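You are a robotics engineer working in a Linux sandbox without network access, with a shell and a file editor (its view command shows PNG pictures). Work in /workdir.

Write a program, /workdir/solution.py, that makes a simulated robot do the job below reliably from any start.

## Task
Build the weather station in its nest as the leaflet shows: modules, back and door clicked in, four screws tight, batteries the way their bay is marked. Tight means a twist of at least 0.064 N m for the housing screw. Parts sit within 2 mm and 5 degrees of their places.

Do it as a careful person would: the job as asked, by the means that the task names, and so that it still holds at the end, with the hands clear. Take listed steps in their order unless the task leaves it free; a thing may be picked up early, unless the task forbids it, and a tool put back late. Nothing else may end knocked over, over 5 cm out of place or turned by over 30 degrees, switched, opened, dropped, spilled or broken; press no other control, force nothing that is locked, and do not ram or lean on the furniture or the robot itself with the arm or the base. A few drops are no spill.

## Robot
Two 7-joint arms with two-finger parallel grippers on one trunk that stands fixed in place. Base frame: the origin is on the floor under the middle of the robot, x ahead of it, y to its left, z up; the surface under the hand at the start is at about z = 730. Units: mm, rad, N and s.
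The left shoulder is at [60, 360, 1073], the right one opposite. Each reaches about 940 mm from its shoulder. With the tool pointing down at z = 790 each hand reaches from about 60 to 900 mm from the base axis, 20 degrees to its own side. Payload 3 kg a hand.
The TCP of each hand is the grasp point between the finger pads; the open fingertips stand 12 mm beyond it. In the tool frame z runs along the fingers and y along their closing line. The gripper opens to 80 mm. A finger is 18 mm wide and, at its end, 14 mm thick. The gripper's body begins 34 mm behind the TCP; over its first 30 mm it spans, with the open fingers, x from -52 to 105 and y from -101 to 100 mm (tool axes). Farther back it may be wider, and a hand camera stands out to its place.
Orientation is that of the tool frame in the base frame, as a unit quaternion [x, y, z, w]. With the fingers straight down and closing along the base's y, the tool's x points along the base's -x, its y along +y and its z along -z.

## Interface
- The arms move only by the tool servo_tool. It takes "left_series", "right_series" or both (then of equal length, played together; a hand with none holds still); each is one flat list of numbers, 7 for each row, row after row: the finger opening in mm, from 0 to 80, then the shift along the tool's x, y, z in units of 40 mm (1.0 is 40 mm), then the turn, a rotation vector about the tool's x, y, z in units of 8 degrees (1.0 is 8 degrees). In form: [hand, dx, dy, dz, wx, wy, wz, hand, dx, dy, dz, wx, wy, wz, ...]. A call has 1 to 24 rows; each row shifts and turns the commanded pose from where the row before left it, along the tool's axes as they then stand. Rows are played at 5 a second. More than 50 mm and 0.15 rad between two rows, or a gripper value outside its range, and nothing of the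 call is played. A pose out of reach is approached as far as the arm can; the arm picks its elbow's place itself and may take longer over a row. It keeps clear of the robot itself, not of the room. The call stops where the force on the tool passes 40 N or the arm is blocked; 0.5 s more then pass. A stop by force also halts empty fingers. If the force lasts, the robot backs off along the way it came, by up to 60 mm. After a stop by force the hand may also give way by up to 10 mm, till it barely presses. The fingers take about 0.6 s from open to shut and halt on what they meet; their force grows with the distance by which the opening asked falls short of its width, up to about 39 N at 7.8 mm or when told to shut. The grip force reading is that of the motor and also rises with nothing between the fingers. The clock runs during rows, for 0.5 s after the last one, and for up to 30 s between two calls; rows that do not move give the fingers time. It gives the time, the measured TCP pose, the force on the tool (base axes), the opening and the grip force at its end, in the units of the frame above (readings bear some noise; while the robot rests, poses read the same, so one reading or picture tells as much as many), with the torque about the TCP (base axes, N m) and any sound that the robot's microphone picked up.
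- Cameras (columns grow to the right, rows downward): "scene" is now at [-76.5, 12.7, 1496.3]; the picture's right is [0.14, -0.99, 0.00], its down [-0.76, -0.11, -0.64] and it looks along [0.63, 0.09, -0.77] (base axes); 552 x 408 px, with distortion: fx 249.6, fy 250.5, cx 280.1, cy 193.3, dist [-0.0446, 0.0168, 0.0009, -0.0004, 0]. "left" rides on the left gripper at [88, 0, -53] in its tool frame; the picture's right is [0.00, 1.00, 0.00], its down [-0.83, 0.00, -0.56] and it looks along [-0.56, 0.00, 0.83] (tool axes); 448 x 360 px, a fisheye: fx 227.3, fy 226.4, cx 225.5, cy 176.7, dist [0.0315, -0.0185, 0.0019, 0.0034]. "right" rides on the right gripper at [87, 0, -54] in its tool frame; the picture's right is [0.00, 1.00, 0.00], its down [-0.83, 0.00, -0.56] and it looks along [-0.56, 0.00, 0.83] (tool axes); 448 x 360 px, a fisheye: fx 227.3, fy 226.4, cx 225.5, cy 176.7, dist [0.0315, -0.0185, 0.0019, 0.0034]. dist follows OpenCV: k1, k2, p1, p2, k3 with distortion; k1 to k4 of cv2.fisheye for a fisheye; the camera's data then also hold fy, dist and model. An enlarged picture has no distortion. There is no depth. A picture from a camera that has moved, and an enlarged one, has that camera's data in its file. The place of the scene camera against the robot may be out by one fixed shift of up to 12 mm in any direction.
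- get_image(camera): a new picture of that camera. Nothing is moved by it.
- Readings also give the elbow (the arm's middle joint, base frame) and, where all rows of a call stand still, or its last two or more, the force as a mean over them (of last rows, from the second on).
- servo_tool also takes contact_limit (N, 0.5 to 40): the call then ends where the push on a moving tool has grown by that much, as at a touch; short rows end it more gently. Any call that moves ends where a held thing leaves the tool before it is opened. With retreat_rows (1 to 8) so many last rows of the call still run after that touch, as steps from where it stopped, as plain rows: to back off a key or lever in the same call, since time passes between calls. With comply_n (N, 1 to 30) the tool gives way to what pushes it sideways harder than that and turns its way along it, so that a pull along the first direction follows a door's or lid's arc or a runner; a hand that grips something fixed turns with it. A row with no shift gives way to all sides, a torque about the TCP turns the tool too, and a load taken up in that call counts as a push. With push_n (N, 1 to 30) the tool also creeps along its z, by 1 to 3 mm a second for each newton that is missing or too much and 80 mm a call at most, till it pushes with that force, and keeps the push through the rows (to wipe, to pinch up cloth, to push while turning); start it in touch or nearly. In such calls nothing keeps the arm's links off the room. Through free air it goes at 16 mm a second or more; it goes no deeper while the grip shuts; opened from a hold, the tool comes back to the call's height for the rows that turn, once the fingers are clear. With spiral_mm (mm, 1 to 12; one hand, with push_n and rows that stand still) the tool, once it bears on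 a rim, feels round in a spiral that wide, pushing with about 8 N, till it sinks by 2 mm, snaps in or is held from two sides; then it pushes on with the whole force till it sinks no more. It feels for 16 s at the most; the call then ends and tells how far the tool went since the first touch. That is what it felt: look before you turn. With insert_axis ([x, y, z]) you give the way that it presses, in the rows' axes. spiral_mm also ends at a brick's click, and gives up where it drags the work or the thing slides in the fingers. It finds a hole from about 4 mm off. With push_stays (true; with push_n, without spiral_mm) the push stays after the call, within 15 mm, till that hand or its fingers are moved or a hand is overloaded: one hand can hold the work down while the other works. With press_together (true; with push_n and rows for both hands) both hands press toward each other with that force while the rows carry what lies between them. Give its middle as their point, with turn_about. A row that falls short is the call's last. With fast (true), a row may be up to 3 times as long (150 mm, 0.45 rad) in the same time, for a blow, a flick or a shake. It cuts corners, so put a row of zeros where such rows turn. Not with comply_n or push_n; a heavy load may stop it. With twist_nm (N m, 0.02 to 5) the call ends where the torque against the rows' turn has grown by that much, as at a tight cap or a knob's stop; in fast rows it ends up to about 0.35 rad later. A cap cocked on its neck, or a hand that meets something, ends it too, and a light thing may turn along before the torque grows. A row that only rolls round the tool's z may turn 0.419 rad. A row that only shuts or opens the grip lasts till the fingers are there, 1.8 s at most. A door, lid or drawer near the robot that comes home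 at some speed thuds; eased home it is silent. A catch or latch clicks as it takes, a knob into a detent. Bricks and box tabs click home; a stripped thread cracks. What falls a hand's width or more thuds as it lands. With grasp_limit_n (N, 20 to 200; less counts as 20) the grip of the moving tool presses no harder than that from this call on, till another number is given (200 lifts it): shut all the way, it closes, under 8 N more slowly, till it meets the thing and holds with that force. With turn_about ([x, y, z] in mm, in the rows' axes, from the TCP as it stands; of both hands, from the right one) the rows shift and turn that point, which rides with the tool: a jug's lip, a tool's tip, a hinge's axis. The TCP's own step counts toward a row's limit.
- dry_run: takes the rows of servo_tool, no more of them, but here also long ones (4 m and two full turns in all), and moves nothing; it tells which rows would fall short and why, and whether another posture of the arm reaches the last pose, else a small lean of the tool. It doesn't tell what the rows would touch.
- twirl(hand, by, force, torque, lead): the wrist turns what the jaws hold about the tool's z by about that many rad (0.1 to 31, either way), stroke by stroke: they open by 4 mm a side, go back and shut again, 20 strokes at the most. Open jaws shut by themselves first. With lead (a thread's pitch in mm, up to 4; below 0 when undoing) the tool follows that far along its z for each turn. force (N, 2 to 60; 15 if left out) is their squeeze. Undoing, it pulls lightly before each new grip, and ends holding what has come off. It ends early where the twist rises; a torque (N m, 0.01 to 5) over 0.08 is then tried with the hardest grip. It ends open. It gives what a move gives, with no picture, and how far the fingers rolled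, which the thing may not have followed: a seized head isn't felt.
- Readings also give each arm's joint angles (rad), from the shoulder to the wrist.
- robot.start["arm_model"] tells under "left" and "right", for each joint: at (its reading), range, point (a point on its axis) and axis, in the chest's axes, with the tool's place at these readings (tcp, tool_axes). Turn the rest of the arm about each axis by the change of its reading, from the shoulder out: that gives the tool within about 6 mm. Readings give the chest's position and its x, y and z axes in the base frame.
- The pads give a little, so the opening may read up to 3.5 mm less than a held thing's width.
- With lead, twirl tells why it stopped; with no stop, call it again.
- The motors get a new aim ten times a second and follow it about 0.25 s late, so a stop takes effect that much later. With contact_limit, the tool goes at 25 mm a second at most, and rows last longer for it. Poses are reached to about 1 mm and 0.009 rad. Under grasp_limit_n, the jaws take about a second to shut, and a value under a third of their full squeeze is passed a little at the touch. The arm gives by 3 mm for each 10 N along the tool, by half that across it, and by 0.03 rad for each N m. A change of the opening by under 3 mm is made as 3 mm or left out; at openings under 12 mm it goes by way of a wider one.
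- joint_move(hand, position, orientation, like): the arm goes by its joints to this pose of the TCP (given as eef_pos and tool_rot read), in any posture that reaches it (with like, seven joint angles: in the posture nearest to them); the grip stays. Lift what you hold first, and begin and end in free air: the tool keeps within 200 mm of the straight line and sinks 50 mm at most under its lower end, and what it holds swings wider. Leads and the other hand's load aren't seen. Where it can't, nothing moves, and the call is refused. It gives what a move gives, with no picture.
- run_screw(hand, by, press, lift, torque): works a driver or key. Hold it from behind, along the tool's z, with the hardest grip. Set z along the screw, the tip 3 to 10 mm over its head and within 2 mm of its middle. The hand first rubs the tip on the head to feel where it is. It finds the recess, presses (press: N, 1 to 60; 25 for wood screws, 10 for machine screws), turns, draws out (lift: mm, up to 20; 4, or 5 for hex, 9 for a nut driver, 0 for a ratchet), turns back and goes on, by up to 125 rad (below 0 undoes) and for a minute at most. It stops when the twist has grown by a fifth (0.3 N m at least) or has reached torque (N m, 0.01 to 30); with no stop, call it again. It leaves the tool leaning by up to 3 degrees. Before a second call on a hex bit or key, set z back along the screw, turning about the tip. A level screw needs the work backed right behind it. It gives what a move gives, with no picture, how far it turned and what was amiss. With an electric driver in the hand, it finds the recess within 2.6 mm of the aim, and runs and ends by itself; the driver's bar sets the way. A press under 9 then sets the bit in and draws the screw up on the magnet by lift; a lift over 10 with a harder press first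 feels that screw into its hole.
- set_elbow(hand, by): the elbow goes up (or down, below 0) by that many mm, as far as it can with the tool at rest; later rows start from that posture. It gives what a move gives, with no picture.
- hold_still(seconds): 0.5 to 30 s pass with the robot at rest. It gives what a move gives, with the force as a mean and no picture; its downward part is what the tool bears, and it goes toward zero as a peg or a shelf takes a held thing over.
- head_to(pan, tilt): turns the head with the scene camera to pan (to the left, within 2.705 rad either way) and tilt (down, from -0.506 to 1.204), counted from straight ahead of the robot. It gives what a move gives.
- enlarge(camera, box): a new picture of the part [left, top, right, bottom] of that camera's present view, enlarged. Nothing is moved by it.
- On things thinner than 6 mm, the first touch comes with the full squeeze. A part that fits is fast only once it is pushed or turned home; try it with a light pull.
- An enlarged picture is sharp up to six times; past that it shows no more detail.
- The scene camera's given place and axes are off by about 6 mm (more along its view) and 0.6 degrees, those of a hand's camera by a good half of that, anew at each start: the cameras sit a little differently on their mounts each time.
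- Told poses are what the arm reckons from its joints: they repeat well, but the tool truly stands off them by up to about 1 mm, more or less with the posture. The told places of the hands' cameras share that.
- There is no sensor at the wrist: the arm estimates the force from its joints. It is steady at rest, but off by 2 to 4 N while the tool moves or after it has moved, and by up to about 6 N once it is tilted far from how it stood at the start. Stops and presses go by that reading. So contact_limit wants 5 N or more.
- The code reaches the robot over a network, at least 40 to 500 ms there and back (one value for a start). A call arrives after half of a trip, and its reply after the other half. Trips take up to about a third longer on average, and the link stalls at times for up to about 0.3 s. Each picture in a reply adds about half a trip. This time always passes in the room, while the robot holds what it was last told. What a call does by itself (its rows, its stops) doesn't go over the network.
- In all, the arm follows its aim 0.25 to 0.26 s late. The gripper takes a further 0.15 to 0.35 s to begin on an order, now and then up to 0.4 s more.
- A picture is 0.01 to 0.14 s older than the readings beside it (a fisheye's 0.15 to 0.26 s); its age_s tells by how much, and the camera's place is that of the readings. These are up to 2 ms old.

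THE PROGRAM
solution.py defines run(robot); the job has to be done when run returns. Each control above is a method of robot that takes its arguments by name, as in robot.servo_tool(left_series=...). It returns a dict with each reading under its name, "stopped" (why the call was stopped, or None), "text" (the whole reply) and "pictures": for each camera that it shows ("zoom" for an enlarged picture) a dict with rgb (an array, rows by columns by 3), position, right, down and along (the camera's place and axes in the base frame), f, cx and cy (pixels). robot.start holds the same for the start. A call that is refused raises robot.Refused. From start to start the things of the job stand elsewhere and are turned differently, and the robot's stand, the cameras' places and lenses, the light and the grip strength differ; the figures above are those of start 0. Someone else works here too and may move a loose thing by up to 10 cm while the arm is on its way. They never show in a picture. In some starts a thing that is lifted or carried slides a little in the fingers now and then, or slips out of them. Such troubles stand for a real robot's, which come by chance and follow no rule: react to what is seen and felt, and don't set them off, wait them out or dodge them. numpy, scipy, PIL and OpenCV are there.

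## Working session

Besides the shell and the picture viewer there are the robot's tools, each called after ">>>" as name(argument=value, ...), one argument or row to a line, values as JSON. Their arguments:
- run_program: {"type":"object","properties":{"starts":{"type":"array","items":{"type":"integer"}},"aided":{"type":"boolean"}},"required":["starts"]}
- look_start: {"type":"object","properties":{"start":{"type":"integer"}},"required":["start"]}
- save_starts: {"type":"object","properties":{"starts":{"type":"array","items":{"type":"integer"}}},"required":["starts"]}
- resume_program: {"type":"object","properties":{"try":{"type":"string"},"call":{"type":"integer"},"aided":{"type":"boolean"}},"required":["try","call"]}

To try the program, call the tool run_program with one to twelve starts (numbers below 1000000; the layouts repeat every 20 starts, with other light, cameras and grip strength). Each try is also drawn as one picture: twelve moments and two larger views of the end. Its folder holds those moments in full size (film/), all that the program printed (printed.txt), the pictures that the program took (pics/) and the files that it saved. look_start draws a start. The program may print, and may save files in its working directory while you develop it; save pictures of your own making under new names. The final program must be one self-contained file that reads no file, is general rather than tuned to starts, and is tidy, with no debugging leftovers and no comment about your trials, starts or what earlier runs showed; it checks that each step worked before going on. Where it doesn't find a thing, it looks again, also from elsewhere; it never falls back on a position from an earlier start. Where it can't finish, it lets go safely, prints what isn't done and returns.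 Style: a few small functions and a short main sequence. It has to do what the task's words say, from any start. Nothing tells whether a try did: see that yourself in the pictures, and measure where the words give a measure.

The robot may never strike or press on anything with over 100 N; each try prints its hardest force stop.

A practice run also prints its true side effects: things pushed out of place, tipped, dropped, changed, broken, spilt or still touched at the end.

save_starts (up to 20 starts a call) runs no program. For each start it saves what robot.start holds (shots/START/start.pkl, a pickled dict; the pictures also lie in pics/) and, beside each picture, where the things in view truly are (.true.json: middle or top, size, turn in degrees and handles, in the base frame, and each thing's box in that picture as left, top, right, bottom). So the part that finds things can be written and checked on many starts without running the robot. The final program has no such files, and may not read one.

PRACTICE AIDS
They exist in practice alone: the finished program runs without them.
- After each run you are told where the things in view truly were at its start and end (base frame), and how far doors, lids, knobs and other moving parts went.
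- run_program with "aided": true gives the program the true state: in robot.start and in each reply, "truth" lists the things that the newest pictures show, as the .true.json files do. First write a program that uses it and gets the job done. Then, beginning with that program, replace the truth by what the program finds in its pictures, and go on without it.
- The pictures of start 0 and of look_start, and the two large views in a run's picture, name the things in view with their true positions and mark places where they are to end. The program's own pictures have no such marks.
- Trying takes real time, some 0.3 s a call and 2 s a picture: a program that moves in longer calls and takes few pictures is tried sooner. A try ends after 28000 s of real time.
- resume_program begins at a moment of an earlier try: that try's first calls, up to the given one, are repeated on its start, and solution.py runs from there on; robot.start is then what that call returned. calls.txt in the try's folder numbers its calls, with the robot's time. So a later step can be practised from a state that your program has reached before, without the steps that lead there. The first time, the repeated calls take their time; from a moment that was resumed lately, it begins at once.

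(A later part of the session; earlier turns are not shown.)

```bash
cd /workdir && cat src/e_*.py src/f_*.py
```

```text
# ------------------------------------------------- the robot

TIP = 12.0
TABLE = 730.0
MAT = TABLE + 8
CLEAR = TABLE + 63


def camera_of(picture):
    camera = at(*picture["position"])
    camera[:3, :3] = Rotation.from_matrix(np.c_[picture["right"], picture["down"], picture["along"]]).as_matrix()
    return camera


class Camera:
    """carrier gives the told pose of what the camera rides on.

    Told poses are put right by a correction in the camera's frame, and a shift that the carrier shares."""

    def __init__(self, robot, name, carrier):
        self.robot, self.name, self.carrier = robot, name, carrier
        self.lens = robot.get_image(camera=name)["pictures"][name]
        self.mount = inv(carrier()) @ camera_of(self.lens)
        self.shift, self.correction = np.eye(4), np.eye(4)
        self.gain = balance(self.lens["rgb"])

    def look(self, points, margin):
        """An enlarged view of these points, and of margin mm round them."""
        seen = apply(inv(self.shift @ self.carrier() @ self.mount @ self.correction), np.atleast_2d(points))
        distance = norm(seen, axis=1, keepdims=True)
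        if self.lens.get("model") == "fisheye":
            rays = seen[:, :2] / norm(seen[:, :2], axis=1, keepdims=True) * np.arccos(seen[:, 2:] / distance)
        else:
            rays = seen[:, :2] / seen[:, 2:]
        centre, size = np.array([self.lens["cx"], self.lens["cy"]]), np.array(self.lens["rgb"].shape[1::-1])
        low = np.clip(centre + self.lens["f"] * (rays - margin / distance).min(0), 0, size - 40)
        high = np.clip(centre + self.lens["f"] * (rays + margin / distance).max(0), low + 40, size)
        picture = self.robot.enlarge(camera=self.name, box=[int(v) for v in (*low, *high)])["pictures"]["zoom"]
        return View(tones(balanced(picture["rgb"], self.gain)), self.shift @ camera_of(picture) @ self.correction,
                    picture["f"], (picture["cx"], picture["cy"]))


@dataclass
class Load:
    """A held part, and its pose in the tool frame."""
    part: Part
    grip: Grip
    pose: np.ndarray

    @property
    def slip(self):
        """Where the fingertips ought to be on the part, seen from where they are."""
        return at(z=-TIP) @ self.pose @ self.grip.tips

    def corners(self):
        return apply(self.pose, corners_of(self.part.shape))


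class Arm:
    def __init__(self, cell, name, side):
        self.cell, self.name, self.side = cell, name, side
        self.shoulder = np.array([60, 360 * side, 1073])
        self.home = hand_at((380, 520 * side, 950), -30 * side)
        self.camera = Camera(cell.robot, name, self.told_pose)
        self.jaws, self.load, self.posture = min(self.width, 80), None, None

    def reading(self, name):
        return self.cell.reply[f"{self.name}_{name}"]

    def told_pose(self):
        pose = at(*self.reading("eef_pos"))
        pose[:3, :3] = Rotation.from_quat(self.reading("tool_rot")).as_matrix()
        return pose

    @property
    def pose(self):
        return self.camera.shift @ self.told_pose()

    @property
    def width(self):
        return self.reading("opening")

    @property
    def other(self):
        return self.cell.arms[self.side > 0]

    def bearing(self, tool):
        dx, dy, _ = tool[:3, 3] - self.shoulder
        return np.degrees(np.arctan2(dy, dx))

    def easy_yaw(self, tool):
        """The yaw in the middle of the wrist's range, with the tool at this place."""
        return self.bearing(tool) - 45 * self.side

    def twist(self, tool):
        return abs(wrap(yaw_of(tool) - self.easy_yaw(tool)))

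    def stretch(self, tool):
        """How far the arm's wrist is from its shoulder."""
        wrist = apply(tool, [0, 0, -207]) - self.shoulder
        along = wrist @ tool[:3, 2]
        return np.hypot(along, norm(wrist - along * tool[:3, 2]) - 88)

    def outline(self):
        """Corners of the fingertips, then points round the gripper's body."""
        body = rect(104, 202) + rect(104, 70) + rect(50, 60, 80)
        return np.vstack([prism("", rect(18, self.jaws + 28), TIP).corners, prism("", body, -34).corners])

    def reaches(self, tool):
        """Whether the tool gets there, clear of the mat, the walls, and the leaflet and tall boxes behind the mat."""
        x, y, z = (apply(tool, self.outline()) - (*self.cell.station[:2, 3], TABLE)).T
        room = np.minimum(195 + 0.78 * z, 212 + np.maximum(y + 405, 0))
        return self.stretch(tool) < 712 and (x < room).all() and abs(y + 40).max() < 650 and z[4:].min() > 16

    def within_reach(self, tool):
        inward = (self.shoulder - tool[:3, 3]) * [1, 1, 0]
        return next(near for near in (at(*inward * share) @ tool for share in np.arange(0, 1, 0.01))
                    if self.reaches(near))

    def overhang(self, tool):
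        """How far the hand, turned like this, and its load hang below the TCP."""
        corners = np.vstack([self.outline(), self.load.corners()]) if self.load else self.outline()
        return -(corners @ tool[2, :3]).min()

    def clear_height(self, tool):
        return CLEAR + self.overhang(tool)

    def over(self, tool):
        """That pose, raised to the height at which hand and load clear the work."""
        return at(z=self.clear_height(tool) - tool[2, 3]) @ tool

    def play(self, rows, **options):
        series = [float(value) for row in rows for value in (self.jaws, *row)]
        return self.cell.call("servo_tool", **{self.name + "_series": series}, **options)

    def move(self, *goals, unwind=False):
        """Goes through these poses in straight lines; with unwind, to the last one the wrist's easy way round."""
        def station(pose, yaw_near):
            lean, yaw = lean_and_yaw(pose @ DOWN)
            return np.r_[pose[:3, 3], lean[:2], wrap(yaw, yaw_near)]

        roll = np.degrees(self.reading("joint angles")[6])
        path = [station(self.pose, self.bearing(self.pose) + self.side * roll)]
        for goal in goals:
            end = station(goal, path[-1][5])
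            if unwind and abs(end[5] - self.easy_yaw(goal)) > 186:
                end = station(goal, self.easy_yaw(goal))
            way = end - path[-1]
            rows = int(max(norm(way[:3]) / 45, (norm(way[3:5]) + abs(way[5])) / 8.3)) + 1
            path += list(np.linspace(path[-1], end, rows + 1)[1:])
        poses = [at(*p[:3]) @ turn(*p[3:5]) @ turn(z=p[5]) @ DOWN for p in path]
        steps = [inv(a) @ b for a, b in zip(poses, poses[1:])]
        rows = [np.r_[step[:3, 3] / 40, rotvec(step) / 8] for step in steps] + [np.zeros(6)] * min(len(steps), 3)
        for k in range(0, len(rows), 24):
            if stopped := self.play(rows[k:k + 24])["stopped"]:
                raise Trouble(f"the {self.name} hand was stopped: {stopped}")

    def is_at(self, goal):
        error = inv(goal) @ self.pose
        return norm(error[:3, 3]) < 4 and norm(rotvec(error)) < 2

    def go(self, *goals, unwind=False):
        """Moves, and makes sure that the hand arrives."""
        self.move(*goals, unwind=unwind)
        for _ in range(2):
            if not self.is_at(goals[-1]):
                self.move(goals[-1])
        if not self.is_at(goals[-1]):
            raise Trouble(f"the {self.name} hand fell short of its aim")

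    def rise(self):
        if (missing := self.clear_height(self.pose) - self.pose[2, 3]) > 5:
            self.go(at(z=missing) @ self.pose)

    def travel(self, goal):
        """Goes to a pose over the top of the work; far moves and turns are made away from what stands behind it."""
        if goal is not self.home and not self.other.load:
            self.other.park()
        self.rise()
        start, level = self.pose, max(self.clear_height(self.pose), self.clear_height(goal), goal[2, 3])
        path = [at(z=max(level - start[2, 3], 0)) @ start, at(z=level - goal[2, 3]) @ goal]
        if norm(rotvec(inv(start) @ goal)) > 10 or norm((goal - start)[:2, 3]) > 80 or self.twist(goal) > 150:
            path[1:1] = [at(x=min(self.cell.station[0, 3] + 95 - pose[0, 3], 0)) @ pose for pose in path]
        path.append(goal)
        self.go(*[b for a, b in zip([start] + path, path[:-1]) if not np.allclose(a, b)], goal, unwind=True)

    def park(self):
        """Takes the hand out of the way, and unwinds the shoulder if its joints have drifted."""
        if not self.is_at(self.home):
            self.travel(self.home)
        self.posture = self.posture or list(self.reading("joint angles"))
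        if abs(self.reading("joint angles")[2] - self.posture[2]) > 0.6:
            with contextlib.suppress(self.cell.robot.Refused):
                self.cell.call("joint_move", hand=self.name, position=self.reading("eef_pos"),
                               orientation=self.reading("tool_rot"), like=self.posture)

    def lower(self, goal, start, up=UP):
        """Goes in short steps from start mm before the goal to it; gives how far before it the hand was held up."""
        self.go(at(*up * start) @ goal)
        for height in np.linspace(start, 0, int(start / 3.5) + 2)[1:]:
            self.move(at(*up * height) @ goal)
            left = (self.pose - goal)[:3, 3] @ up
            if left > height + 2:
                break
        if left > height + 1:
            self.move(at(*up * (left - height)) @ self.pose)
        return left

    def press(self):
        """Pushes harder by steps till a catch clicks, easing off whatever would drag the work sideways."""
        start, clicks = self.pose, self.cell.clicks
        for options in [dict(push_n=force) for force in (8, 14, 20, 25, 30, 30)] + [{}, {}]:
            if self.cell.clicks == clicks:
                force = np.array(self.reading("contact_force"))
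                dx, dy, _ = ((start - self.pose)[:3, 3] + 0.15 * force) @ start[:3, :3]
                self.play([np.array([dx, dy, 0 if options else 1.2, 0, 0, 0]) / 40] + [np.zeros(6)] * 5, **options)

    def roll(self, angle, step, **options):
        rows = int(abs(angle) / step) + 1
        return self.play([np.array([0, 0, 0, 0, 0, angle / rows / 8])] * rows, **options)

    def grip(self, jaws):
        self.jaws = jaws
        self.play([np.zeros(6)])

    def holds(self):
        return bool(self.load) and self.width > max(self.load.grip.width - 4, 0.6)

    def close_on(self, part, grip, pose):
        """Shuts the fingers, which centre the part and square it up, and notes how it then lies in them."""
        self.grip(0)
        slip = Load(part, grip, inv(self.pose) @ pose).slip
        self.load = Load(part, grip, at(slip[0, 3], 0, slip[2, 3] + TIP) @ turn(y=rotvec(slip)[1]) @ inv(grip.tips))
        if not self.holds() or self.width > grip.opening - 6:
            self.release()
            raise Trouble(f"the {part.name} was not gripped")

    def release(self):
        self.load = None
        self.grip(min(self.width + 10, 80))

    def look(self, points, margin):
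        view = self.camera.look(points, margin)
        view.hide(fingers(self.width), self.pose)
        return view

    def check_load(self, *details):
        """Looks at how the part really lies in the fingers, and closely at these points of it."""
        part = self.load.part
        if not self.holds():
            raise Trouble(f"the {part.name} has slipped out")
        views = [self.look(apply(self.pose @ self.load.pose, points), 12)
                 for points in (corners_of(part.shape), *details)]
        for view in views:
            view.camera = self.camera.mount @ self.camera.correction
        self.load.pose = fit(views, part.shape, self.load.pose, np.array([0.4, 0.2, 1.2, 0.4, 2, 0.6]))[0]


class Cell:
    """The robot, and what it knows of the workplace."""

    def __init__(self, robot):
        self.robot, self.clicks = robot, 0
        self.station = at(570, 0, TABLE + 15)
        self.seated, self.blocked, self.last_seen, self.first_taken = [], [], {}, {}
        self.call("head_to", pan=0, tilt=0.8)
        self.head = Camera(robot, "scene", at)
        self.arms = [Arm(self, "left", 1), Arm(self, "right", -1)]

    def call(self, tool, **arguments):
        self.reply = getattr(self.robot, tool)(**arguments)
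        self.clicks += "snap" in self.reply["text"]
        return self.reply

    def park(self):
        for arm in sorted(self.arms, key=lambda arm: -arm.pose[2, 3]):
            arm.park()
# ------------------------------------------------- finding things

def square(middle, half):
    return np.array([(*corner, 0) for corner in rect(2 * half, 2 * half)]) + middle


def middle_of(shape, pose):
    return apply(pose, extent(shape)[0])


def in_nest(cell, points, margin=0):
    return (abs(apply(inv(cell.station), points)[..., :2]) < (50 + margin, 125 + margin)).all(-1)


def hover(arm, point, yaw, extra=0.0, aside=np.eye(4)):
    """Brings the hand over a point, or as near to that as it gets."""
    tool = hand_at((*point[:2], 0), yaw) @ aside
    arm.travel(arm.within_reach(at(z=arm.clear_height(tool) + extra) @ tool))


def feel_level(arm, station):
    """How much higher than expected the shut fingers meet the nest's plate."""
    tool = hand_at(apply(station, (-48, 40, TIP + 1.3)), 0)
    arm.grip(0)
    arm.travel(at(z=50) @ tool)
    excess = arm.lower(at(z=-6) @ tool, 15) - 6
    arm.rise()
    return excess


def spot_station(cell):
    cell.park()
    view = cell.head.look(square(cell.station[:3, 3], 330), 0)
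    return best_match(view, NEST, [cell.station @ turn(z=yaw) for yaw in range(-40, 41, 4)], 220)


def get_bearings(cell):
    """Finds the station, and corrects each camera and hand so that all of them have it at the same place."""
    seen = cell.station = spot_station(cell)
    for arm in cell.arms:
        arm.grip(60)
        hover(arm, cell.station[:3, 3], 0, 130)
        view = arm.look(apply(cell.station, corners_of(NEST)), 50)
        rough = best_match(view, NEST, [cell.station @ turn(z=yaw) for yaw in range(-6, 7, 2)], 60)
        views = [view for yaw in (0, -90, -180) for view in close_views(arm, FRONT, rough, yaw * arm.side)]
        correction, station = calibrate(views, rough)
        if fit(views, FRONT, station, np.ones(6))[1] < 0.5:
            raise Trouble("the station is not seen clearly")
        if arm is cell.arms[0]:
            cell.station = station
        excess = feel_level(arm, station) * UP
        arm.camera.correction = arm.camera.correction @ at(*excess @ views[0].camera[:3, :3]) @ correction
        arm.camera.shift = at(*(cell.station - station)[:3, 3] - excess) @ arm.camera.shift
    cell.head.shift = at(*(cell.station - seen)[:3, 3]) @ cell.head.shift


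@dataclass
class Sighting:
    """What is seen of a part, where, and how sure that is."""
    shape: list
    pose: np.ndarray
    score: float = 0.0

    @property
    def middle(self):
        return middle_of(self.shape, self.pose)


def likeliest(sightings, count):
    """The best of these that lie apart."""
    best = []
    for new in sorted(sightings, key=lambda sighting: -sighting.score):
        if len(best) < count and all(norm((new.pose - old.pose)[:2, 3]) > 8 or new.shape is not old.shape for old in best):
            best.append(new)
    return best


def sightings(cell, view, part, spots, reach):
    """Where round the spots the view seems to show a loose part of this kind.

    One that has been in hand may have fallen: it may lie any way up, and on the station."""
    view, fallen = copy.deepcopy(view), part.name in cell.first_taken
    for other, pose in cell.seated:
        if other is part:
            view.hide(part.shape, cell.station @ pose)
    for name, other in cell.last_seen.items():
        if name != part.name:
            view.hide(other.shape, other.pose)
    rests, places = part.rests or resting(part.shape, 0), [(*spot[:2], MAT) for spot in spots]
    if fallen:
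        rests = rests + resting(part.shape, *part.tumbles)
        places += [(x, y, z + dz) for x, y, z in places if in_nest(cell, (x, y, z), reach) for dz in (14, 28, 42)]
    else:
        view.image[view.draw(NEST, cell.station)[0] == 0] = np.nan
    yaws = range(0, 360, 4 if is_long(part.shape) else 10)
    found = likeliest([Sighting(shape, pose, score) for shape, rest in rests for place in places for score, pose in
                       search(view, shape, [at(*place) @ turn(z=yaw) @ rest for yaw in yaws], reach)], 12)
    for seen in found:
        quality = fit([view], seen.shape, seen.pose, np.array([3, 3, 3, 4, 4, 6]), (3, 2, 1.2, 0.8))[1]
        alone = 0.8 if fallen and in_nest(cell, seen.middle, 10) else aloneness(view, seen.shape, seen.pose)
        seen.score *= np.sqrt(quality) * alone
    return found


def likely_spots(cell, part):
    """Where the part was last, then where the head's camera seems to show it, then all over the bench."""
    if part.name in cell.last_seen:
        yield cell.last_seen[part.name].middle
        del cell.last_seen[part.name]
    cell.park()
    tiles = [apply(cell.station, (x, y, -7)) for y in (0, -220, 220, -440, 440) for x in (-110, 110)]
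    half = 115 + extent(part.shape)[1]
    found = [seen for tile in tiles for seen in sightings(cell, cell.head.look(square(tile, half), 0), part, [tile], 115)]
    yield from [seen.middle for seen in likeliest(found, 3)] + tiles


def close_views(arm, shape, pose, yaw):
    """Two views of a thing, or of each end of a long one, with the hand turned as it will work there."""
    corners, middle = corners_of(shape), extent(shape)[0]
    length = np.eye(3)[np.ptp(corners, axis=0).argmax()] * (np.ptp(corners, axis=0).max() / 2 - 25)
    views = []
    for spot in apply(pose, [middle - length, middle + length] if is_long(shape) else [middle]):
        for extra, aside in ((20, at(-55, 25)), (0, at())):
            hover(arm, spot, yaw, extra, aside)
            views.append(arm.look(spot, 48))
    return views


def identify(views, guess, eye):
    """Checks in close views what was seen from the eye; it may lie higher or lower, and aslant unless it is tiny."""
    sight = (guess.middle - eye) / (guess.middle - eye)[2]
    tilts = [(0, 0)] + [(14, 0), (-14, 0), (0, 14), (0, -14)] * int(extent(guess.shape)[1] > 10)
    best = Sighting(guess.shape, guess.pose)
    for tilt, dz in itertools.product(tilts, (0, -8, 8, -4, 4)):
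        trial = at(*guess.middle + dz * sight) @ turn(*tilt) @ at(*-guess.middle) @ guess.pose
        pose, quality = fit(views, guess.shape, trial, np.array([5, 5, 3, 3, 3, 8]))
        if quality > best.score + 0.08:
            best = Sighting(guess.shape, pose, quality)
        if best.score > 0.65:
            break
    return best


def find(cell, part):
    """A loose part, and views of what lies round it."""
    for spot in likely_spots(cell, part):
        arm = min(cell.arms, key=lambda arm: norm(spot - arm.shoulder))
        hover(arm, spot, arm.bearing(at(*spot)), 90)
        wide = arm.look(square(spot, 115 + extent(part.shape)[1]), 0)
        known = [cell.last_seen[part.name]] if part.name in cell.last_seen else []
        for guess in likeliest(known + sightings(cell, wide, part, patch(spot, 80, 80).reshape(-1, 3), 42), 3):
            if guess.score > 0.11:
                views = close_views(arm, guess.shape, guess.pose, arm.bearing(at(*guess.middle)))
                seen = identify(views, guess, wide.camera[:3, 3])
                if seen.score + min(guess.score, 0.3) / 2 > 0.5:
                    cell.last_seen[part.name] = Sighting(seen.shape, seen.pose)
                    for view in [wide, *views]:
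                        view.hide(seen.shape, seen.pose)
                    return seen, [wide, *views]
    raise Lost(f"no {part.name} is to be found")


def locate(arm, seat, yaw):
    """Measures the seat's base from where the hand will work; gives the seat's pose."""
    cell, base = arm.cell, seat.base
    guess = cell.station @ base.pose
    shape, pose = (base.shape, guess) if is_long(seat.part.shape) else (seat.part.shape, guess @ seat.pose)
    views = close_views(arm, shape, pose, yaw)
    pose, quality = fit(views, base.shape, guess, np.array([3, 3, 1.5, 0.2, 0.2, 1]))
    if quality < 0.3:
        cell.station = spot_station(cell)
        raise Trouble("the station is not where it was")
    cell.station = pose @ inv(base.pose)
    return pose @ seat.pose
```

```bash
cd /workdir && cat src/g_*.py
```

```text
# ------------------------------------------------- handling things

@dataclass
class Way:
    """A way to pick a part up; placer is the arm that will then fit it, if it needn't be shifted first."""
    part: Part
    shape: list
    pose: np.ndarray
    grip: Grip
    arm: Arm
    pitch: float
    placer: Arm = None

    @property
    def tool(self):
        tips = self.pose @ self.grip.tips
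        corner = 9 * abs(np.sin(np.radians(self.pitch)))
        return at(z=corner) @ hand_at(tips[:3, 3], yaw_of(tips)) @ turn(y=self.pitch) @ at(z=-TIP)

    @property
    def last_grip(self):
        return self.grip if self.grip.role == "fit" else self.part.grips[0]


def placing_tool(arm, part, held, goal):
    """The tool's pose that brings a part held like this to the goal, the easiest way round."""
    turns = (0, 180) if part.spin <= 180 else (0,)
    return min((goal @ turn(z=yaw) @ inv(held) for yaw in turns), key=arm.twist)


def planned_tool(arm, way, goal):
    return placing_tool(arm, way.part, at(z=TIP) @ inv(way.last_grip.tips), goal)


def shifting_grips(seen):
    """Grips from above all round a part, whichever way it lies."""
    corners = apply(seen.pose, corners_of(seen.shape))
    heading = np.degrees(np.arctan2(seen.pose[1, 0], seen.pose[0, 0]))
    for yaw in range(0, 360, 10):
        frame = hand_at((*seen.middle[:2], corners[:, 2].min() + 1), heading + yaw)
        seen_from_hand = apply(inv(frame), corners)
        length, width, height = np.ptp(seen_from_hand, axis=0)
        for along in np.linspace(-1, 1, 5) * (0.3 * length + 2) if width < 70 else []:
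            tips = frame @ at(along, seen_from_hand[:, 1].min() + width / 2)
            yield Grip("shift", inv(seen.pose) @ tips, 0, width + 9, max(height - 4, 1.5))


def ways_to_take(cell, part, seen, goal):
    grips = [(grip, spin) for grip in part.grips for spin in range(0, 360, part.spin)]
    for (grip, spin), arm in itertools.product(grips + [(grip, 0) for grip in shifting_grips(seen)], cell.arms):
        pose = seen.pose @ turn(z=spin)
        upright = -(pose @ grip.tips)[2, 2]
        ways = (Way(part, seen.shape, pose, grip, arm, pitch) for pitch in (0, 10, -10, 20, -20, 30, -30))
        if way := upright > 0.9 and next((way for way in ways if arm.reaches(way.tool)), None):
            placer, least = {"fit": (arm, 0.99), "pass": (arm.other, 0.96)}.get(grip.role, (None, 2))
            if upright > least and not way.pitch and placer.reaches(planned_tool(placer, way, goal)):
                way.placer = placer
            yield way


def effort(way, views, goals):
    """Lower for ways that lead straight to the goals, with room for the fingers and an easy wrist."""
    tool, placer, cell = way.tool, way.placer, way.arm.cell
    under = apply(tool, [(x, side * (way.grip.opening / 2 + y), TIP) for x in range(-10, 11, 5)
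                         for y in range(-1, 16, 2) for side in (-1, 1)])
    bottom = apply(way.pose, corners_of(way.shape))[:, 2].min()
    low = [colour for colour, top in (("wood", 0), ("mat", MAT), ("cream", MAT + 10)) if top < bottom + 4]
    crowding = 1 - share_of(views, under, *low) + in_nest(cell, under, 6).mean() * (bottom < MAT + 4)
    failures = sum(norm((tool - other)[:3, 3]) < 6 and abs(tool[:3, 1] @ other[:3, 1]) > 0.95 for other in cell.blocked)
    cost = 6 * np.sqrt(crowding) + 3 * failures + abs(way.pitch) / 20 + (way.arm.twist(tool) / 180) ** 4
    if not placer:
        off_middle = norm((apply(tool, (0, 0, TIP)) - middle_of(way.shape, way.pose))[:2])
        return cost + 2 + way.arm.stretch(tool) / 1000 + way.grip.opening / 100 + off_middle / 25
    ends = [planned_tool(placer, way, goal) for goal in goals]
    return (cost + (placer.twist(ends[0]) / 180) ** 4 + max(map(placer.stretch, [tool, *ends])) / 1000
            + 0.5 * np.mean([not placer.reaches(end) for end in ends]))


def choose(cell, part, goals):
    """Finds a part and a way to bring it to the first goal; if it lies badly, it is laid down elsewhere first."""
    for _ in range(4):
        seen, views = find(cell, part)
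        ways = list(ways_to_take(cell, part, seen, goals[0]))
        if not ways:
            raise Lost(f"the {part.name} lies where no hand can take it")
        way = min(ways, key=lambda way: effort(way, views, goals))
        if way.placer and not in_nest(cell, seen.middle):
            return way
        spots = free_spots(cell, part, seen.pose)
        take(way)
        lay_aside(way.arm, spots)
    raise Trouble(f"the {part.name} can't be brought to lie well")


def take(way):
    """Measures the part anew from where the hand will grip it, and lifts it."""
    arm, part = way.arm, way.part
    arm.grip(way.grip.opening)
    views = close_views(arm, way.shape, way.pose, yaw_of(way.tool))
    way.pose, quality = fit(views, way.shape, way.pose, np.array([3, 3, 2, 1.5, 1.5, 4]))
    if quality < 0.27:
        raise Trouble(f"the {part.name} is no longer where it was")
    arm.travel(arm.over(way.tool))
    arm.cell.blocked.append(way.tool)
    if arm.lower(way.tool, np.ptp(apply(way.pose, corners_of(part.shape))[:, 2]) + 10) > way.grip.slack:
        raise Trouble(f"the fingers have no room at the {part.name}")
    arm.close_on(part, way.grip, way.pose)
    arm.cell.blocked.pop()
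    arm.cell.first_taken.setdefault(part.name, way)
    arm.rise()
    arm.check_load()


def free_spots(cell, part, pose=None):
    """Spots of bare mat, each with the room that there is round it."""
    cell.park()
    view = cell.head.look(apply(cell.station, [(x, y, -7) for x in (-190, 150) for y in (-420, 420)]), 60)
    if pose is not None:
        view.hide(part.shape, pose)
    radius = extent(part.shape)[1] + 35
    near = np.array([(x, y, 0) for x, y in itertools.product(np.linspace(-radius, radius, 41), repeat=2)
                     if np.hypot(x, y) < radius])
    spots = [apply(cell.station, (x, y, -7)) for x in range(-150, 101, 25) for y in range(-375, 376, 25)]
    return [(spot, share_of([view], spot + near, "mat")) for spot in spots]


def set_down(arm, spots):
    """Lays the load on the freest spot that both hands reach."""
    def tool_at(spot):
        tool = hand_at(spot, arm.easy_yaw(at(*spot))) @ turn(y=np.clip(-rotvec(arm.load.slip)[1], -18, 18))
        return at(z=arm.overhang(tool)) @ tool

    def cost(choice):
        stretch = max(hand.stretch(tool_at(choice[0])) for hand in arm.cell.arms)
        return -choice[1] + max(stretch - 600, 0) / 10000 + (stretch > 690)

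    lay(arm, tool_at(min(spots, key=cost)[0]))


def lay(arm, tool):
    """Lowers the load till it lies, about where the tool has this pose, and lets go."""
    arm.travel(arm.over(tool))
    arm.lower(at(z=-2) @ tool, 14)
    let_go(arm)
    arm.rise()


def let_go(arm):
    arm.cell.last_seen[arm.load.part.name] = Sighting(arm.load.part.shape, arm.pose @ arm.load.pose)
    arm.release()


def hand_over(giver, grip):
    """The hand with the grip for passing is held level; the other one meets it from above, or from across."""
    taker, part = giver.other, giver.load.part
    level_arm, level_grip = (taker, grip) if grip.role == "pass" else (giver, giver.load.grip)
    level = turn(x=-90 * level_arm.side) @ hand_at((0, 0, 0), -90 * level_arm.side)
    meeting = at(giver.cell.station[0, 3] - 100, 0, 930) @ level @ inv(level_grip.tips)
    giver.travel(meeting @ inv(giver.load.pose))
    giver.move(meeting @ inv(giver.load.pose))
    pose = giver.pose @ giver.load.pose
    tool = pose @ grip.tips @ at(z=-TIP)
    taker.grip(grip.opening)
    taker.travel(tool @ at(z=-60))
    try:
        if taker.lower(tool, 20, -tool[:3, 2]) > grip.slack:
            raise Trouble(f"the fingers have no room at the {part.name}")
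        taker.close_on(part, grip, pose)
        giver.release()
    finally:
        empty = giver if taker.load else taker
        empty.go(empty.pose @ at(x=8))
        empty.go(empty.pose @ at(z=-60))
        empty.park()


def fetch(way):
    take(way)
    if way.placer is not way.arm:
        hand_over(way.arm, way.last_grip)


def put_back(arm):
    """Lays the load down where it lay at first."""
    way = arm.cell.first_taken[arm.load.part.name]
    arm.check_load()
    if arm.load.grip.role != way.grip.role:
        hand_over(arm, way.grip)
        arm = arm.other
    lay(arm, way.pose @ inv(arm.load.pose))


def lay_aside(arm, spots=None):
    """Long things go back where they came from, small ones onto a free spot."""
    if is_long(arm.load.part.shape) and arm.cell.first_taken[arm.load.part.name].placer:
        put_back(arm)
    else:
        set_down(arm, spots or free_spots(arm.cell, arm.load.part))


def bring_over(arm, goal):
    """Carries the load over its goal; gives the tool's pose that puts it there.

    The load is checked askew, so that the edges of the housing aren't taken for its own."""
    part = arm.load.part
    tool = placing_tool(arm, part, arm.load.pose, goal)
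    arm.travel(arm.over(min((tool @ turn(z=yaw) for yaw in (-15, 15)), key=arm.twist)))
    arm.check_load()
    slip = arm.load.slip
    if abs(slip[0, 3]) > 5 or abs(slip[2, 3]) > 3 or norm(rotvec(slip)) > 7:
        raise Trouble(f"the {part.name} has slid in the fingers")
    tool = placing_tool(arm, part, arm.load.pose, goal)
    arm.go(arm.over(tool))
    return tool


def insert(arm, goal):
    """Lowers the load into its seat and lets go; where it is held up, it is lifted and aimed anew."""
    part = arm.load.part
    for aside in [(0, 0)] * 3 + disc(0.7)[::6]:
        if arm.lower(at(*aside, part.stop - 1.5) @ bring_over(arm, goal), 16) - 1.5 < part.slack:
            return arm.release()
    raise Trouble(f"the {part.name} does not go in")


def click_home(arm, tips):
    """Presses a part home with the shut fingers."""
    tool = min((tips @ turn(z=yaw) @ at(z=-TIP) for yaw in (0, 180)), key=arm.twist)
    arm.rise()
    arm.grip(0)
    arm.travel(arm.over(tool))
    arm.lower(tool, 12)
    arm.press()


def thread(arm, goal):
    """Turns a screw most of the way in with the fingers, three quarters of a turn at a time."""
    start = hand_at(goal[:3, 3] + (14.5 + TIP) * UP, arm.easy_yaw(goal) + 135)
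    to_go = 7 * 270
    for _ in range(12):
        if to_go > 45:
            arm.go(start, unwind=True)
            arm.grip(0)
            if not 4.5 < arm.width < 9:
                raise Trouble("the screw does not stand in its hole")
            arm.roll(min(to_go, 270), 15, twist_nm=0.05)
            turned = wrap(yaw_of(start) - yaw_of(arm.pose), 135)
            arm.release()
            arm.roll(-turned, 23)
            to_go -= turned


def offset_from_seat(arm, part, goal, yaw):
    """How far the part is seen to lie from its goal, in mm; it must be there, and lie square."""
    arm.rise()
    arm.grip(50)
    pose, quality = fit(close_views(arm, part.shape, goal, yaw), part.shape, goal, np.array([2, 2, 1.5, 1, 1, 2]))
    if quality < 0.25 or norm(rotvec(inv(goal) @ pose)) > 4:
        raise Trouble(f"the {part.name} is not in its seat")
    return middle_of(part.shape, pose) - middle_of(part.shape, goal)
```

```bash
cd /workdir && cat src/h_*.py; cat dev/shim.py; cat build.py; cat dev/lg.sh dev/ims.py dev/ed.py
```

```text
# ------------------------------------------------- the job

def free_hands(cell):
    """Lifts the hands from the work, and lays down whatever they hold."""
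    for arm in cell.arms:
        if arm.load and not arm.holds():
            let_go(arm)
        arm.rise()
    for arm in cell.arms:
        if arm.load:
            lay_aside(arm)


def persist(cell, step, *arguments):
    """Does a step, and begins it anew when something goes wrong."""
    for _ in range(8):
        try:
            free_hands(cell)
            return step(cell, *arguments)
        except Trouble as trouble:
            print(f"Trying again: {trouble}.")
    raise Lost("it went wrong again and again")


def mount(cell, seat):
    part, goal = seat.part, cell.station @ seat.base.pose @ seat.pose
    way = choose(cell, part, [goal])
    arm, yaw = way.placer, yaw_of(planned_tool(way.placer, way, goal))
    goal = locate(arm, seat, yaw)
    fetch(way)
    clicks = cell.clicks
    insert(arm, goal)
    cell.last_seen[part.name] = Sighting(part.shape, goal, score=part is not screw)
    if part is screw:
        thread(arm, goal)
    else:
        if seat.press is not None and cell.clicks == clicks:
            click_home(arm, goal @ inv(seat.pose) @ seat.press)
        offset = offset_from_seat(arm, part, goal, yaw)
        if norm(offset[:2]) > 2.5 or offset[2] > 1.8 or (seat.press is not None and cell.clicks == clicks):
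            raise Trouble(f"the {part.name} is not home")
    cell.seated.append((part, seat.base.pose @ seat.pose))
    del cell.last_seen[part.name], cell.first_taken[part.name]


def drive(arm, seat):
    """Sets the bit on a screw and turns it; tells whether it has come tight.

    The dark bit is first measured beside the station, where the bench is bright."""
    beside = arm.cell.station @ at(-85, seat.pose[1, 3])
    yaw = arm.easy_yaw(beside) + 30
    hover(arm, beside[:3, 3], yaw)
    arm.check_load([(0, 0, 5)])
    if norm(arm.load.pose[:2, 3]) > 12:
        raise Trouble("the screwdriver has slid in the fingers")
    over_head = apply(locate(arm, seat, yaw), (0, 0, 16 + 7))
    arm.lower(hand_at(over_head, yaw) @ at(*-arm.load.pose[:3, 3]), 3)
    stopped = arm.cell.call("run_screw", hand=arm.name, by=15, press=10, lift=4, torque=0.08)["stopped"]
    return "twist has grown" in str(stopped)


def tighten(cell, loose):
    """Tightens the loose screws that one hand reaches, and lays the driver back where it lay."""
    goals = [cell.station @ seat.base.pose @ seat.pose @ at(z=20) for seat in loose]
    way = choose(cell, driver, goals)
    fetch(way)
    for seat, goal in list(zip(loose, goals)):
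        if way.placer.reaches(planned_tool(way.placer, way, goal)) and any(drive(way.placer, seat) for _ in range(5)):
            loose[:] = [other for other in loose if other is not seat]
    put_back(way.placer)


def battery_seats(cell):
    """Reads the bay's marks: the plus end of each cell goes where its picture is copper."""
    bay = cell.station @ IN_BACK.pose @ at(0, BAY_Y, 7)
    arm = min(cell.arms, key=lambda arm: arm.stretch(bay @ DOWN))
    hover(arm, bay[:3, 3], -90 * arm.side, 40, at(x=-75))
    view = arm.look(bay[:3, 3], 40)
    seats = []
    for x in BAY_X:
        ends = [apply(bay, [(x + dx, end * y, 0) for dx in range(-4, 5) for y in range(8, 20)]) for end in (-1, 1)]
        copper = [np.nanmean(view.sample(view.project(end)[None])[..., 2]) for end in ends]
        if not abs(copper[0] - copper[1]) > 0.1:
            raise Trouble("the marks in the bay can't be read")
        pose = at(x, BAY_Y, 14.5) @ turn(z=180 * np.argmax(copper)) @ turn(x=90)
        seats.append(Seat(battery, IN_BACK, pose, hand_at((x - 2 * np.sign(x), BAY_Y, 21.5), 0)))
    return seats


def find_station(cell):
    persist(cell, get_bearings)


def fit_housing(cell):
    for seat in HOUSING_SEATS:
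        persist(cell, mount, seat)


def fit_screws(cell):
    persist(cell, find, driver)
    for seat in SCREW_SEATS:
        persist(cell, mount, seat)
    loose = list(SCREW_SEATS)
    for _ in range(3):
        if loose:
            persist(cell, tighten, loose)
    if loose:
        raise Lost(f"{len(loose)} screws are not tight")


def fit_batteries(cell):
    for seat in persist(cell, battery_seats) + [DOOR_SEAT]:
        persist(cell, mount, seat)


def run(robot):
    cell = Cell(robot)
    stages = [("finding the station", find_station), ("the inner parts and the back", fit_housing),
              ("the screws", fit_screws), ("the batteries and the door", fit_batteries)]
    try:
        while stages:
            stages[0][1](cell)
            stages.pop(0)
        print("The weather station is built.")
    except (Trouble, Lost, robot.Refused) as reason:
        print(f"Stopped, because {reason}. Not done: {'; '.join(name for name, _ in stages)}.")
    try:
        free_hands(cell)
        cell.park()
    except (Trouble, robot.Refused) as reason:
        print(f"The hands are not parked, because {reason}.")


# ================= development shim (not part of the final program) =================
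import time as _time, pickle as _pickle, traceback as _tb
np.set_printoptions(precision=1, suppress=True, linewidth=200)
_S = dict(n=0, t=0.0, truth=[], log=None, cell=None, k=0)
_NAMES = {id(v): k for k, v in globals().items() if k in
          'FRONT NEST GLASS BACKLIGHT SPEAKER BOARD PRESSURE RADIO KEYS BACK SCREW BATTERY DOOR DRIVER RACKED'.split()}
_TRUE = dict(FRONT='front housing', NEST='front housing', GLASS='display glass', BACKLIGHT='backlight panel', SPEAKER='speaker', BOARD='main board', PRESSURE='pressure module',
             RADIO='radio module', KEYS='key block', BACK='back housing', SCREW='housing screw', BATTERY='copper battery', DOOR='battery door', DRIVER='screwdriver', RACKED='housing screw', SCREW_HEAD='housing screw')
def _log(*a):
    if _S['log'] is None: _S['log'] = open('log.txt', 'w')
    _S['log'].write('#%d %.0fs ' % (_S['n'], _S['t']) + ' '.join(str(x) for x in a) + '\n'); _S['log'].flush()
def _ps(T):
    l, y = lean_and_yaw(T); return '%s lean%s yaw%.1f' % (T[:3, 3], l[:2], y)
def _ts(T):
    l, y = lean_and_yaw(T @ DOWN); return '%s lean%s yaw%.0f' % (T[:3, 3], l[:2], y)
class _Robot:
    def __init__(s, r): s.r, s.Refused, s.start = r, r.Refused, r.start
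    def __getattr__(s, name):
        def f(**k):
            _S['n'] += 1
            if _S['t'] > CAP: raise SystemError('dev cap')
            rep = getattr(s.r, name)(**k)
            _S['t'] = rep.get('time', _S['t'])
            if rep.get('truth') and rep.get('pictures'): _S['truth'] = rep['truth']
            extra = [l for l in rep['text'].split('\n') if not l.startswith(('left_', 'right_', 'time', 'chest', 'head'))]
            if name not in ('enlarge', 'get_image') and (name != 'servo_tool' or 'push_n' in k or 'twist_nm' in k or any('joints allow' not in l and 'stops so far' not in l for l in extra)):
                h = k.get('hand') or ('left' if 'left_series' in k else 'right')
                _log('   ', name, h, k.get('push_n', ''), rep.get(h + '_eef_pos'), 'F', rep.get(h + '_contact_force'), 'T', rep.get(h + '_wrist_torque'), ' | '.join(l for l in extra if 'joints allow' not in l)[:300])
            return rep
        return f
def _rgb(view):
    L, a, b = np.moveaxis(np.nan_to_num(view.image, nan=-1), -1, 0); rg = L + b / 3
    return np.clip((np.exp(np.dstack([rg - b, rg - a / 2, rg + a / 2])) - .1) * 255, 0, 255).astype(np.uint8)
def _overlay(views, shape, pose, tag):
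    ims = []
    for view in views:
        im = (255 * (_rgb(view) / 255.) ** .7).astype(np.uint8)
        for u in view.project(apply(pose, outline_points(view,shape,pose,4*view.grain_at(apply(pose,corners_of(shape))))[0])): cv2.circle(im, tuple(np.int32(u * 16)), 8, (0, 0, 255), -1, cv2.LINE_AA, 4)
        for u in find_edges(view, shape, pose, .8).found: cv2.circle(im, tuple(np.int32(u * 16)), 6, (0, 255, 0), -1, cv2.LINE_AA, 4)
        ims.append(cv2.resize(im, (int(im.shape[1] * 448 / im.shape[0]), 448)))
    cv2.imwrite('f%04d_%s.jpg' % (_S['n'], tag), np.hstack(ims), [cv2.IMWRITE_JPEG_QUALITY, 85])
def _truth(name, point):
    c = [t for t in _S['truth'] if _TRUE[name] in t['name'] and 'rest' not in t['name']]
    if not c: return ''
    t = min(c, key=lambda t: norm(np.array(t['centre']) - point))
    return 'TRUE d=%s yaw%s tilt%s' % (point - t['centre'], t['yaw'], t['tilt'])
def _wrap(name, post, owner=None):
    old = getattr(owner, name) if owner else globals()[name]
    def new(*a, **k):
        r = old(*a, **k)
        try: post(r, *a, **k)
        except Exception: _log('shim error', _tb.format_exc()[-300:])
        return r
    if owner: setattr(owner, name, new)
    else: globals()[name] = new
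import sys as _sys
def _keep(who, name, views, guess, r, more=None):
    with open('keep.pkl', 'ab') as f: _pickle.dump(dict(n=_S['n'], k=_S['k'], who=who, name=name, views=[dict(v.info, camera=v.camera) for v in views], guess=guess, result=r, more=more, truth=_S['truth']), f)
def _looked(v, cam, points, margin): v.info = dict(n=_S['n'], cam=cam.name, tool=cam.shift @ cam.carrier(), corr=cam.correction, shift=cam.shift, mount=cam.mount, w=_S['cell'].reply.get(cam.name + '_opening'))
_wrap('look', _looked, Camera)
_wrap('call', lambda r, cell, *a, **k: _S.update(cell=cell), Cell)
def _fit(r, views, shape, guess, freedom, *a, **k):
    who = _sys._getframe(2).f_code.co_name; name = _NAMES[id(shape)]
    if who == 'sightings': return
    if who == 'identify': _S['views'] = views; _log('      try q%.2f' % r[1], _ps(r[0])); return
    m = middle_of(shape, r[0]); d = m - middle_of(shape, guess)
    if who == 'check_load':
        _log('  fit', who, name, 'q%.2f' % r[1], 'moved', d, rotvec(r[0] @ inv(guess)))
    else: _log('  fit', who, name, 'q%.2f' % r[1], 'moved', d, rotvec(r[0] @ inv(guess)), _ps(r[0]), _truth(name, m))
    _overlay(views, shape, r[0], who + '_' + name)
    _keep(who, name, views, guess, r, freedom)
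_wrap('fit', _fit)
def _ident(r, views, guess, eye):
    name = _NAMES[id(r.shape)]; _keep('identify', name, views, guess.pose, (r.pose, r.score), eye)
    _log('  identify', views[0].info['cam'], name, 's%.2f q%.2f' % (guess.score, r.score), _ps(r.pose), _truth(name, r.middle)); _overlay(views, r.shape, r.pose, 'identify_' + name)
_wrap('identify', _ident)
def _matches(r, cell, view, part, spot, reach):
    r = likeliest(r, 4); _keep('matches', _NAMES[id(part.shape)], [view], spot, [(m.score, m.pose) for m in r])
    s = ' '.join('%.2f%s' % (m.score, m.middle[:2].round()) for m in r)
    if _sys._getframe(2).f_code.co_name == 'find': _log('  hand matches', s)
    elif r and r[0].score > .15: _log('     head matches', s)
_wrap('sightings', _matches)
def _cal(r, nest, st):
    _log('calibrate', r[0][:3, 3], rotvec(r[0]).round(2).tolist(), _ps(r[1]), _truth('NEST', apply(r[1], (0, 0, 16))))
_wrap('feel_level', lambda r, *a: _log('level', r))
_wrap('calibrate', _cal)
_wrap('lower', lambda r, arm, goal, start, up=UP: _log('  lower', arm.name, 'left %.1f' % r, 'err', (arm.pose - goal)[:3, 3], rotvec(arm.pose @ inv(goal)), _ts(arm.pose), 'F', arm.cell.reply[arm.name + '_contact_force']), Arm)
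_wrap('travel', lambda r, arm, goal: abs(arm.cell.reply[arm.name + '_joint angles'][2]) > 1.5 and _log('  POSTURE', arm.name, _ts(arm.pose), arm.cell.reply[arm.name + '_joint angles'], arm.cell.reply[arm.name + '_elbow']), Arm)
_wrap('close_on', lambda r, arm, part, grip, pose: _log('  gripped', arm.name, part.name, grip.role, 'w', arm.width, 'slip', arm.load.slip[:3, 3], rotvec(arm.load.slip)), Arm)
_wrap('check_load', lambda r, arm, *d: _log('    slip', arm.load.slip[:3, 3], rotvec(arm.load.slip), 'w', arm.width, _truth(_NAMES[id(arm.load.part.shape)], middle_of(arm.load.part.shape, arm.pose @ arm.load.pose))), Arm)
_wrap('roll', lambda r, arm, a, s, **k: k and _log('      roll', round(a), 'yaw %.0f' % yaw_of(arm.pose), 'w', arm.width, arm.reading('joint angles')), Arm)
_take, _mount, _Cell, _run, _persist = take, mount, Cell, run, persist
def take(way):
    _log(' TAKE', way.part.name, way.grip.role, way.arm.name, 'pitch', way.pitch, 'placer', way.placer and way.placer.name, 'twist %.0f stretch %.0f open %.0f' % (way.arm.twist(way.tool), way.arm.stretch(way.tool), way.grip.opening))
    return _take(way)
def mount(cell, seat):
    k = _S['k']
    if k < SKIP:
        cell.seated.append((seat.part, seat.base.pose @ seat.pose)); _S['k'] += 1; return
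    if k >= STOP: raise Lost('dev stop')
    _log('MOUNT', k, seat.part.name, 'state', repr([T.round(6).tolist() for T in [cell.station] + [T for c in (cell.head, cell.arms[0].camera, cell.arms[1].camera) for T in (c.shift, c.correction, c.mount)]]))
    _mount(cell, seat); _S['k'] += 1
_print = print
def print(*a):
    _log('PRINT', *a); _print('#%d k%d' % (_S['n'], _S['k']), *a)
if STATE:
    def get_bearings(cell):
        cell.station, *R = map(np.array, STATE)
        for k, c in enumerate((cell.head, cell.arms[0].camera, cell.arms[1].camera)): c.shift, c.correction, c.mount = R[3 * k:3 * k + 3]
def run(robot):
    t = _time.time()
    try: _run(_Robot(robot))
    except Exception: print(_tb.format_exc()[-900:])
    print('real %.0f s, cpu %.0f s, sim %.0f s' % (_time.time() - t, _time.process_time(), _S['t']))
"""build.py [dev [key=value ...]]"""
import glob, sys
text = "\n\n".join(open(f).read().rstrip("\n") + "\n" for f in sorted(glob.glob("/workdir/src/*.py")))
if len(sys.argv) > 1:
    o = dict(SKIP=0, STOP=99, KEEP=0, CAP=3600, STATE=None, FROM=None, EXTRA=None)
    o.update(a.split("=", 1) for a in sys.argv[2:])
    if o["FROM"]:
        line = [l for l in open(f"/workdir/runs/{o['FROM']}/log.txt") if f" MOUNT {o['SKIP']} " in l][0]
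        o["STATE"] = line.split(" state ")[1].strip(); print("resume at call", line.split()[0])
    text += "\n" + "".join(f"{k} = {o[k]}\n" for k in ("SKIP", "STOP", "KEEP", "STATE", "CAP")) + open("/workdir/dev/shim.py").read()
    if o["EXTRA"]: text += open(o["EXTRA"]).read()
open("/workdir/solution.py", "w").write(text)
compile(text, "solution.py", "exec"); print(len(text.splitlines()), "lines")
#!/bin/bash
# lg.sh RUN FROM TO : log lines between two call numbers
grep -v "try q\|head matches" /workdir/runs/$1/log.txt | sed 's/ state .*//' | awk -v a=${2:-0} -v b=${3:-99999} '{n=substr($1,2)+0; if(n>=a&&n<=b)print}' | cut -c1-${4:-200}
import cv2,sys,glob,numpy as np
run=sys.argv[1]; I=[]
for p in sys.argv[2:]:
    if p.startswith('s='): sc=float(p[2:]); continue
    for f in sorted(glob.glob(f'/workdir/runs/{run}/'+(p if '.' in p else f'f{int(p):04d}_*.jpg'))): I.append(cv2.imread(f)); print(f.split('/')[-1])
W=1792; rows=[[]]
for i in I:
    if sum(j.shape[1] for j in rows[-1])+i.shape[1]>W and rows[-1]: rows.append([])
    rows[-1].append(i)
R=[]
for r in rows:
    h=max(i.shape[0] for i in r); R.append(np.hstack([np.pad(i,((0,h-i.shape[0]),(0,0),(0,0))) for i in r]))
w=max(i.shape[1] for i in R); im=np.vstack([np.pad(i,((0,0),(0,w-i.shape[1]),(0,0))) for i in R])
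sc=globals().get('sc',.75); cv2.imwrite('/workdir/dev/m.png',cv2.resize(im,None,fx=sc,fy=sc,interpolation=cv2.INTER_AREA))
def sub(f,a,b,n=1):
    f='/workdir/'+f; s=open(f).read(); assert s.count(a)>=1,(f,a); open(f,'w').write(s.replace(a,b) if n==0 else s.replace(a,b,n))
def between(f,a,b,new):
    f='/workdir/'+f; s=open(f).read(); i=s.index(a); j=s.index(b,i+1) if b else len(s); open(f,'w').write(s[:i]+new+s[j:])
```

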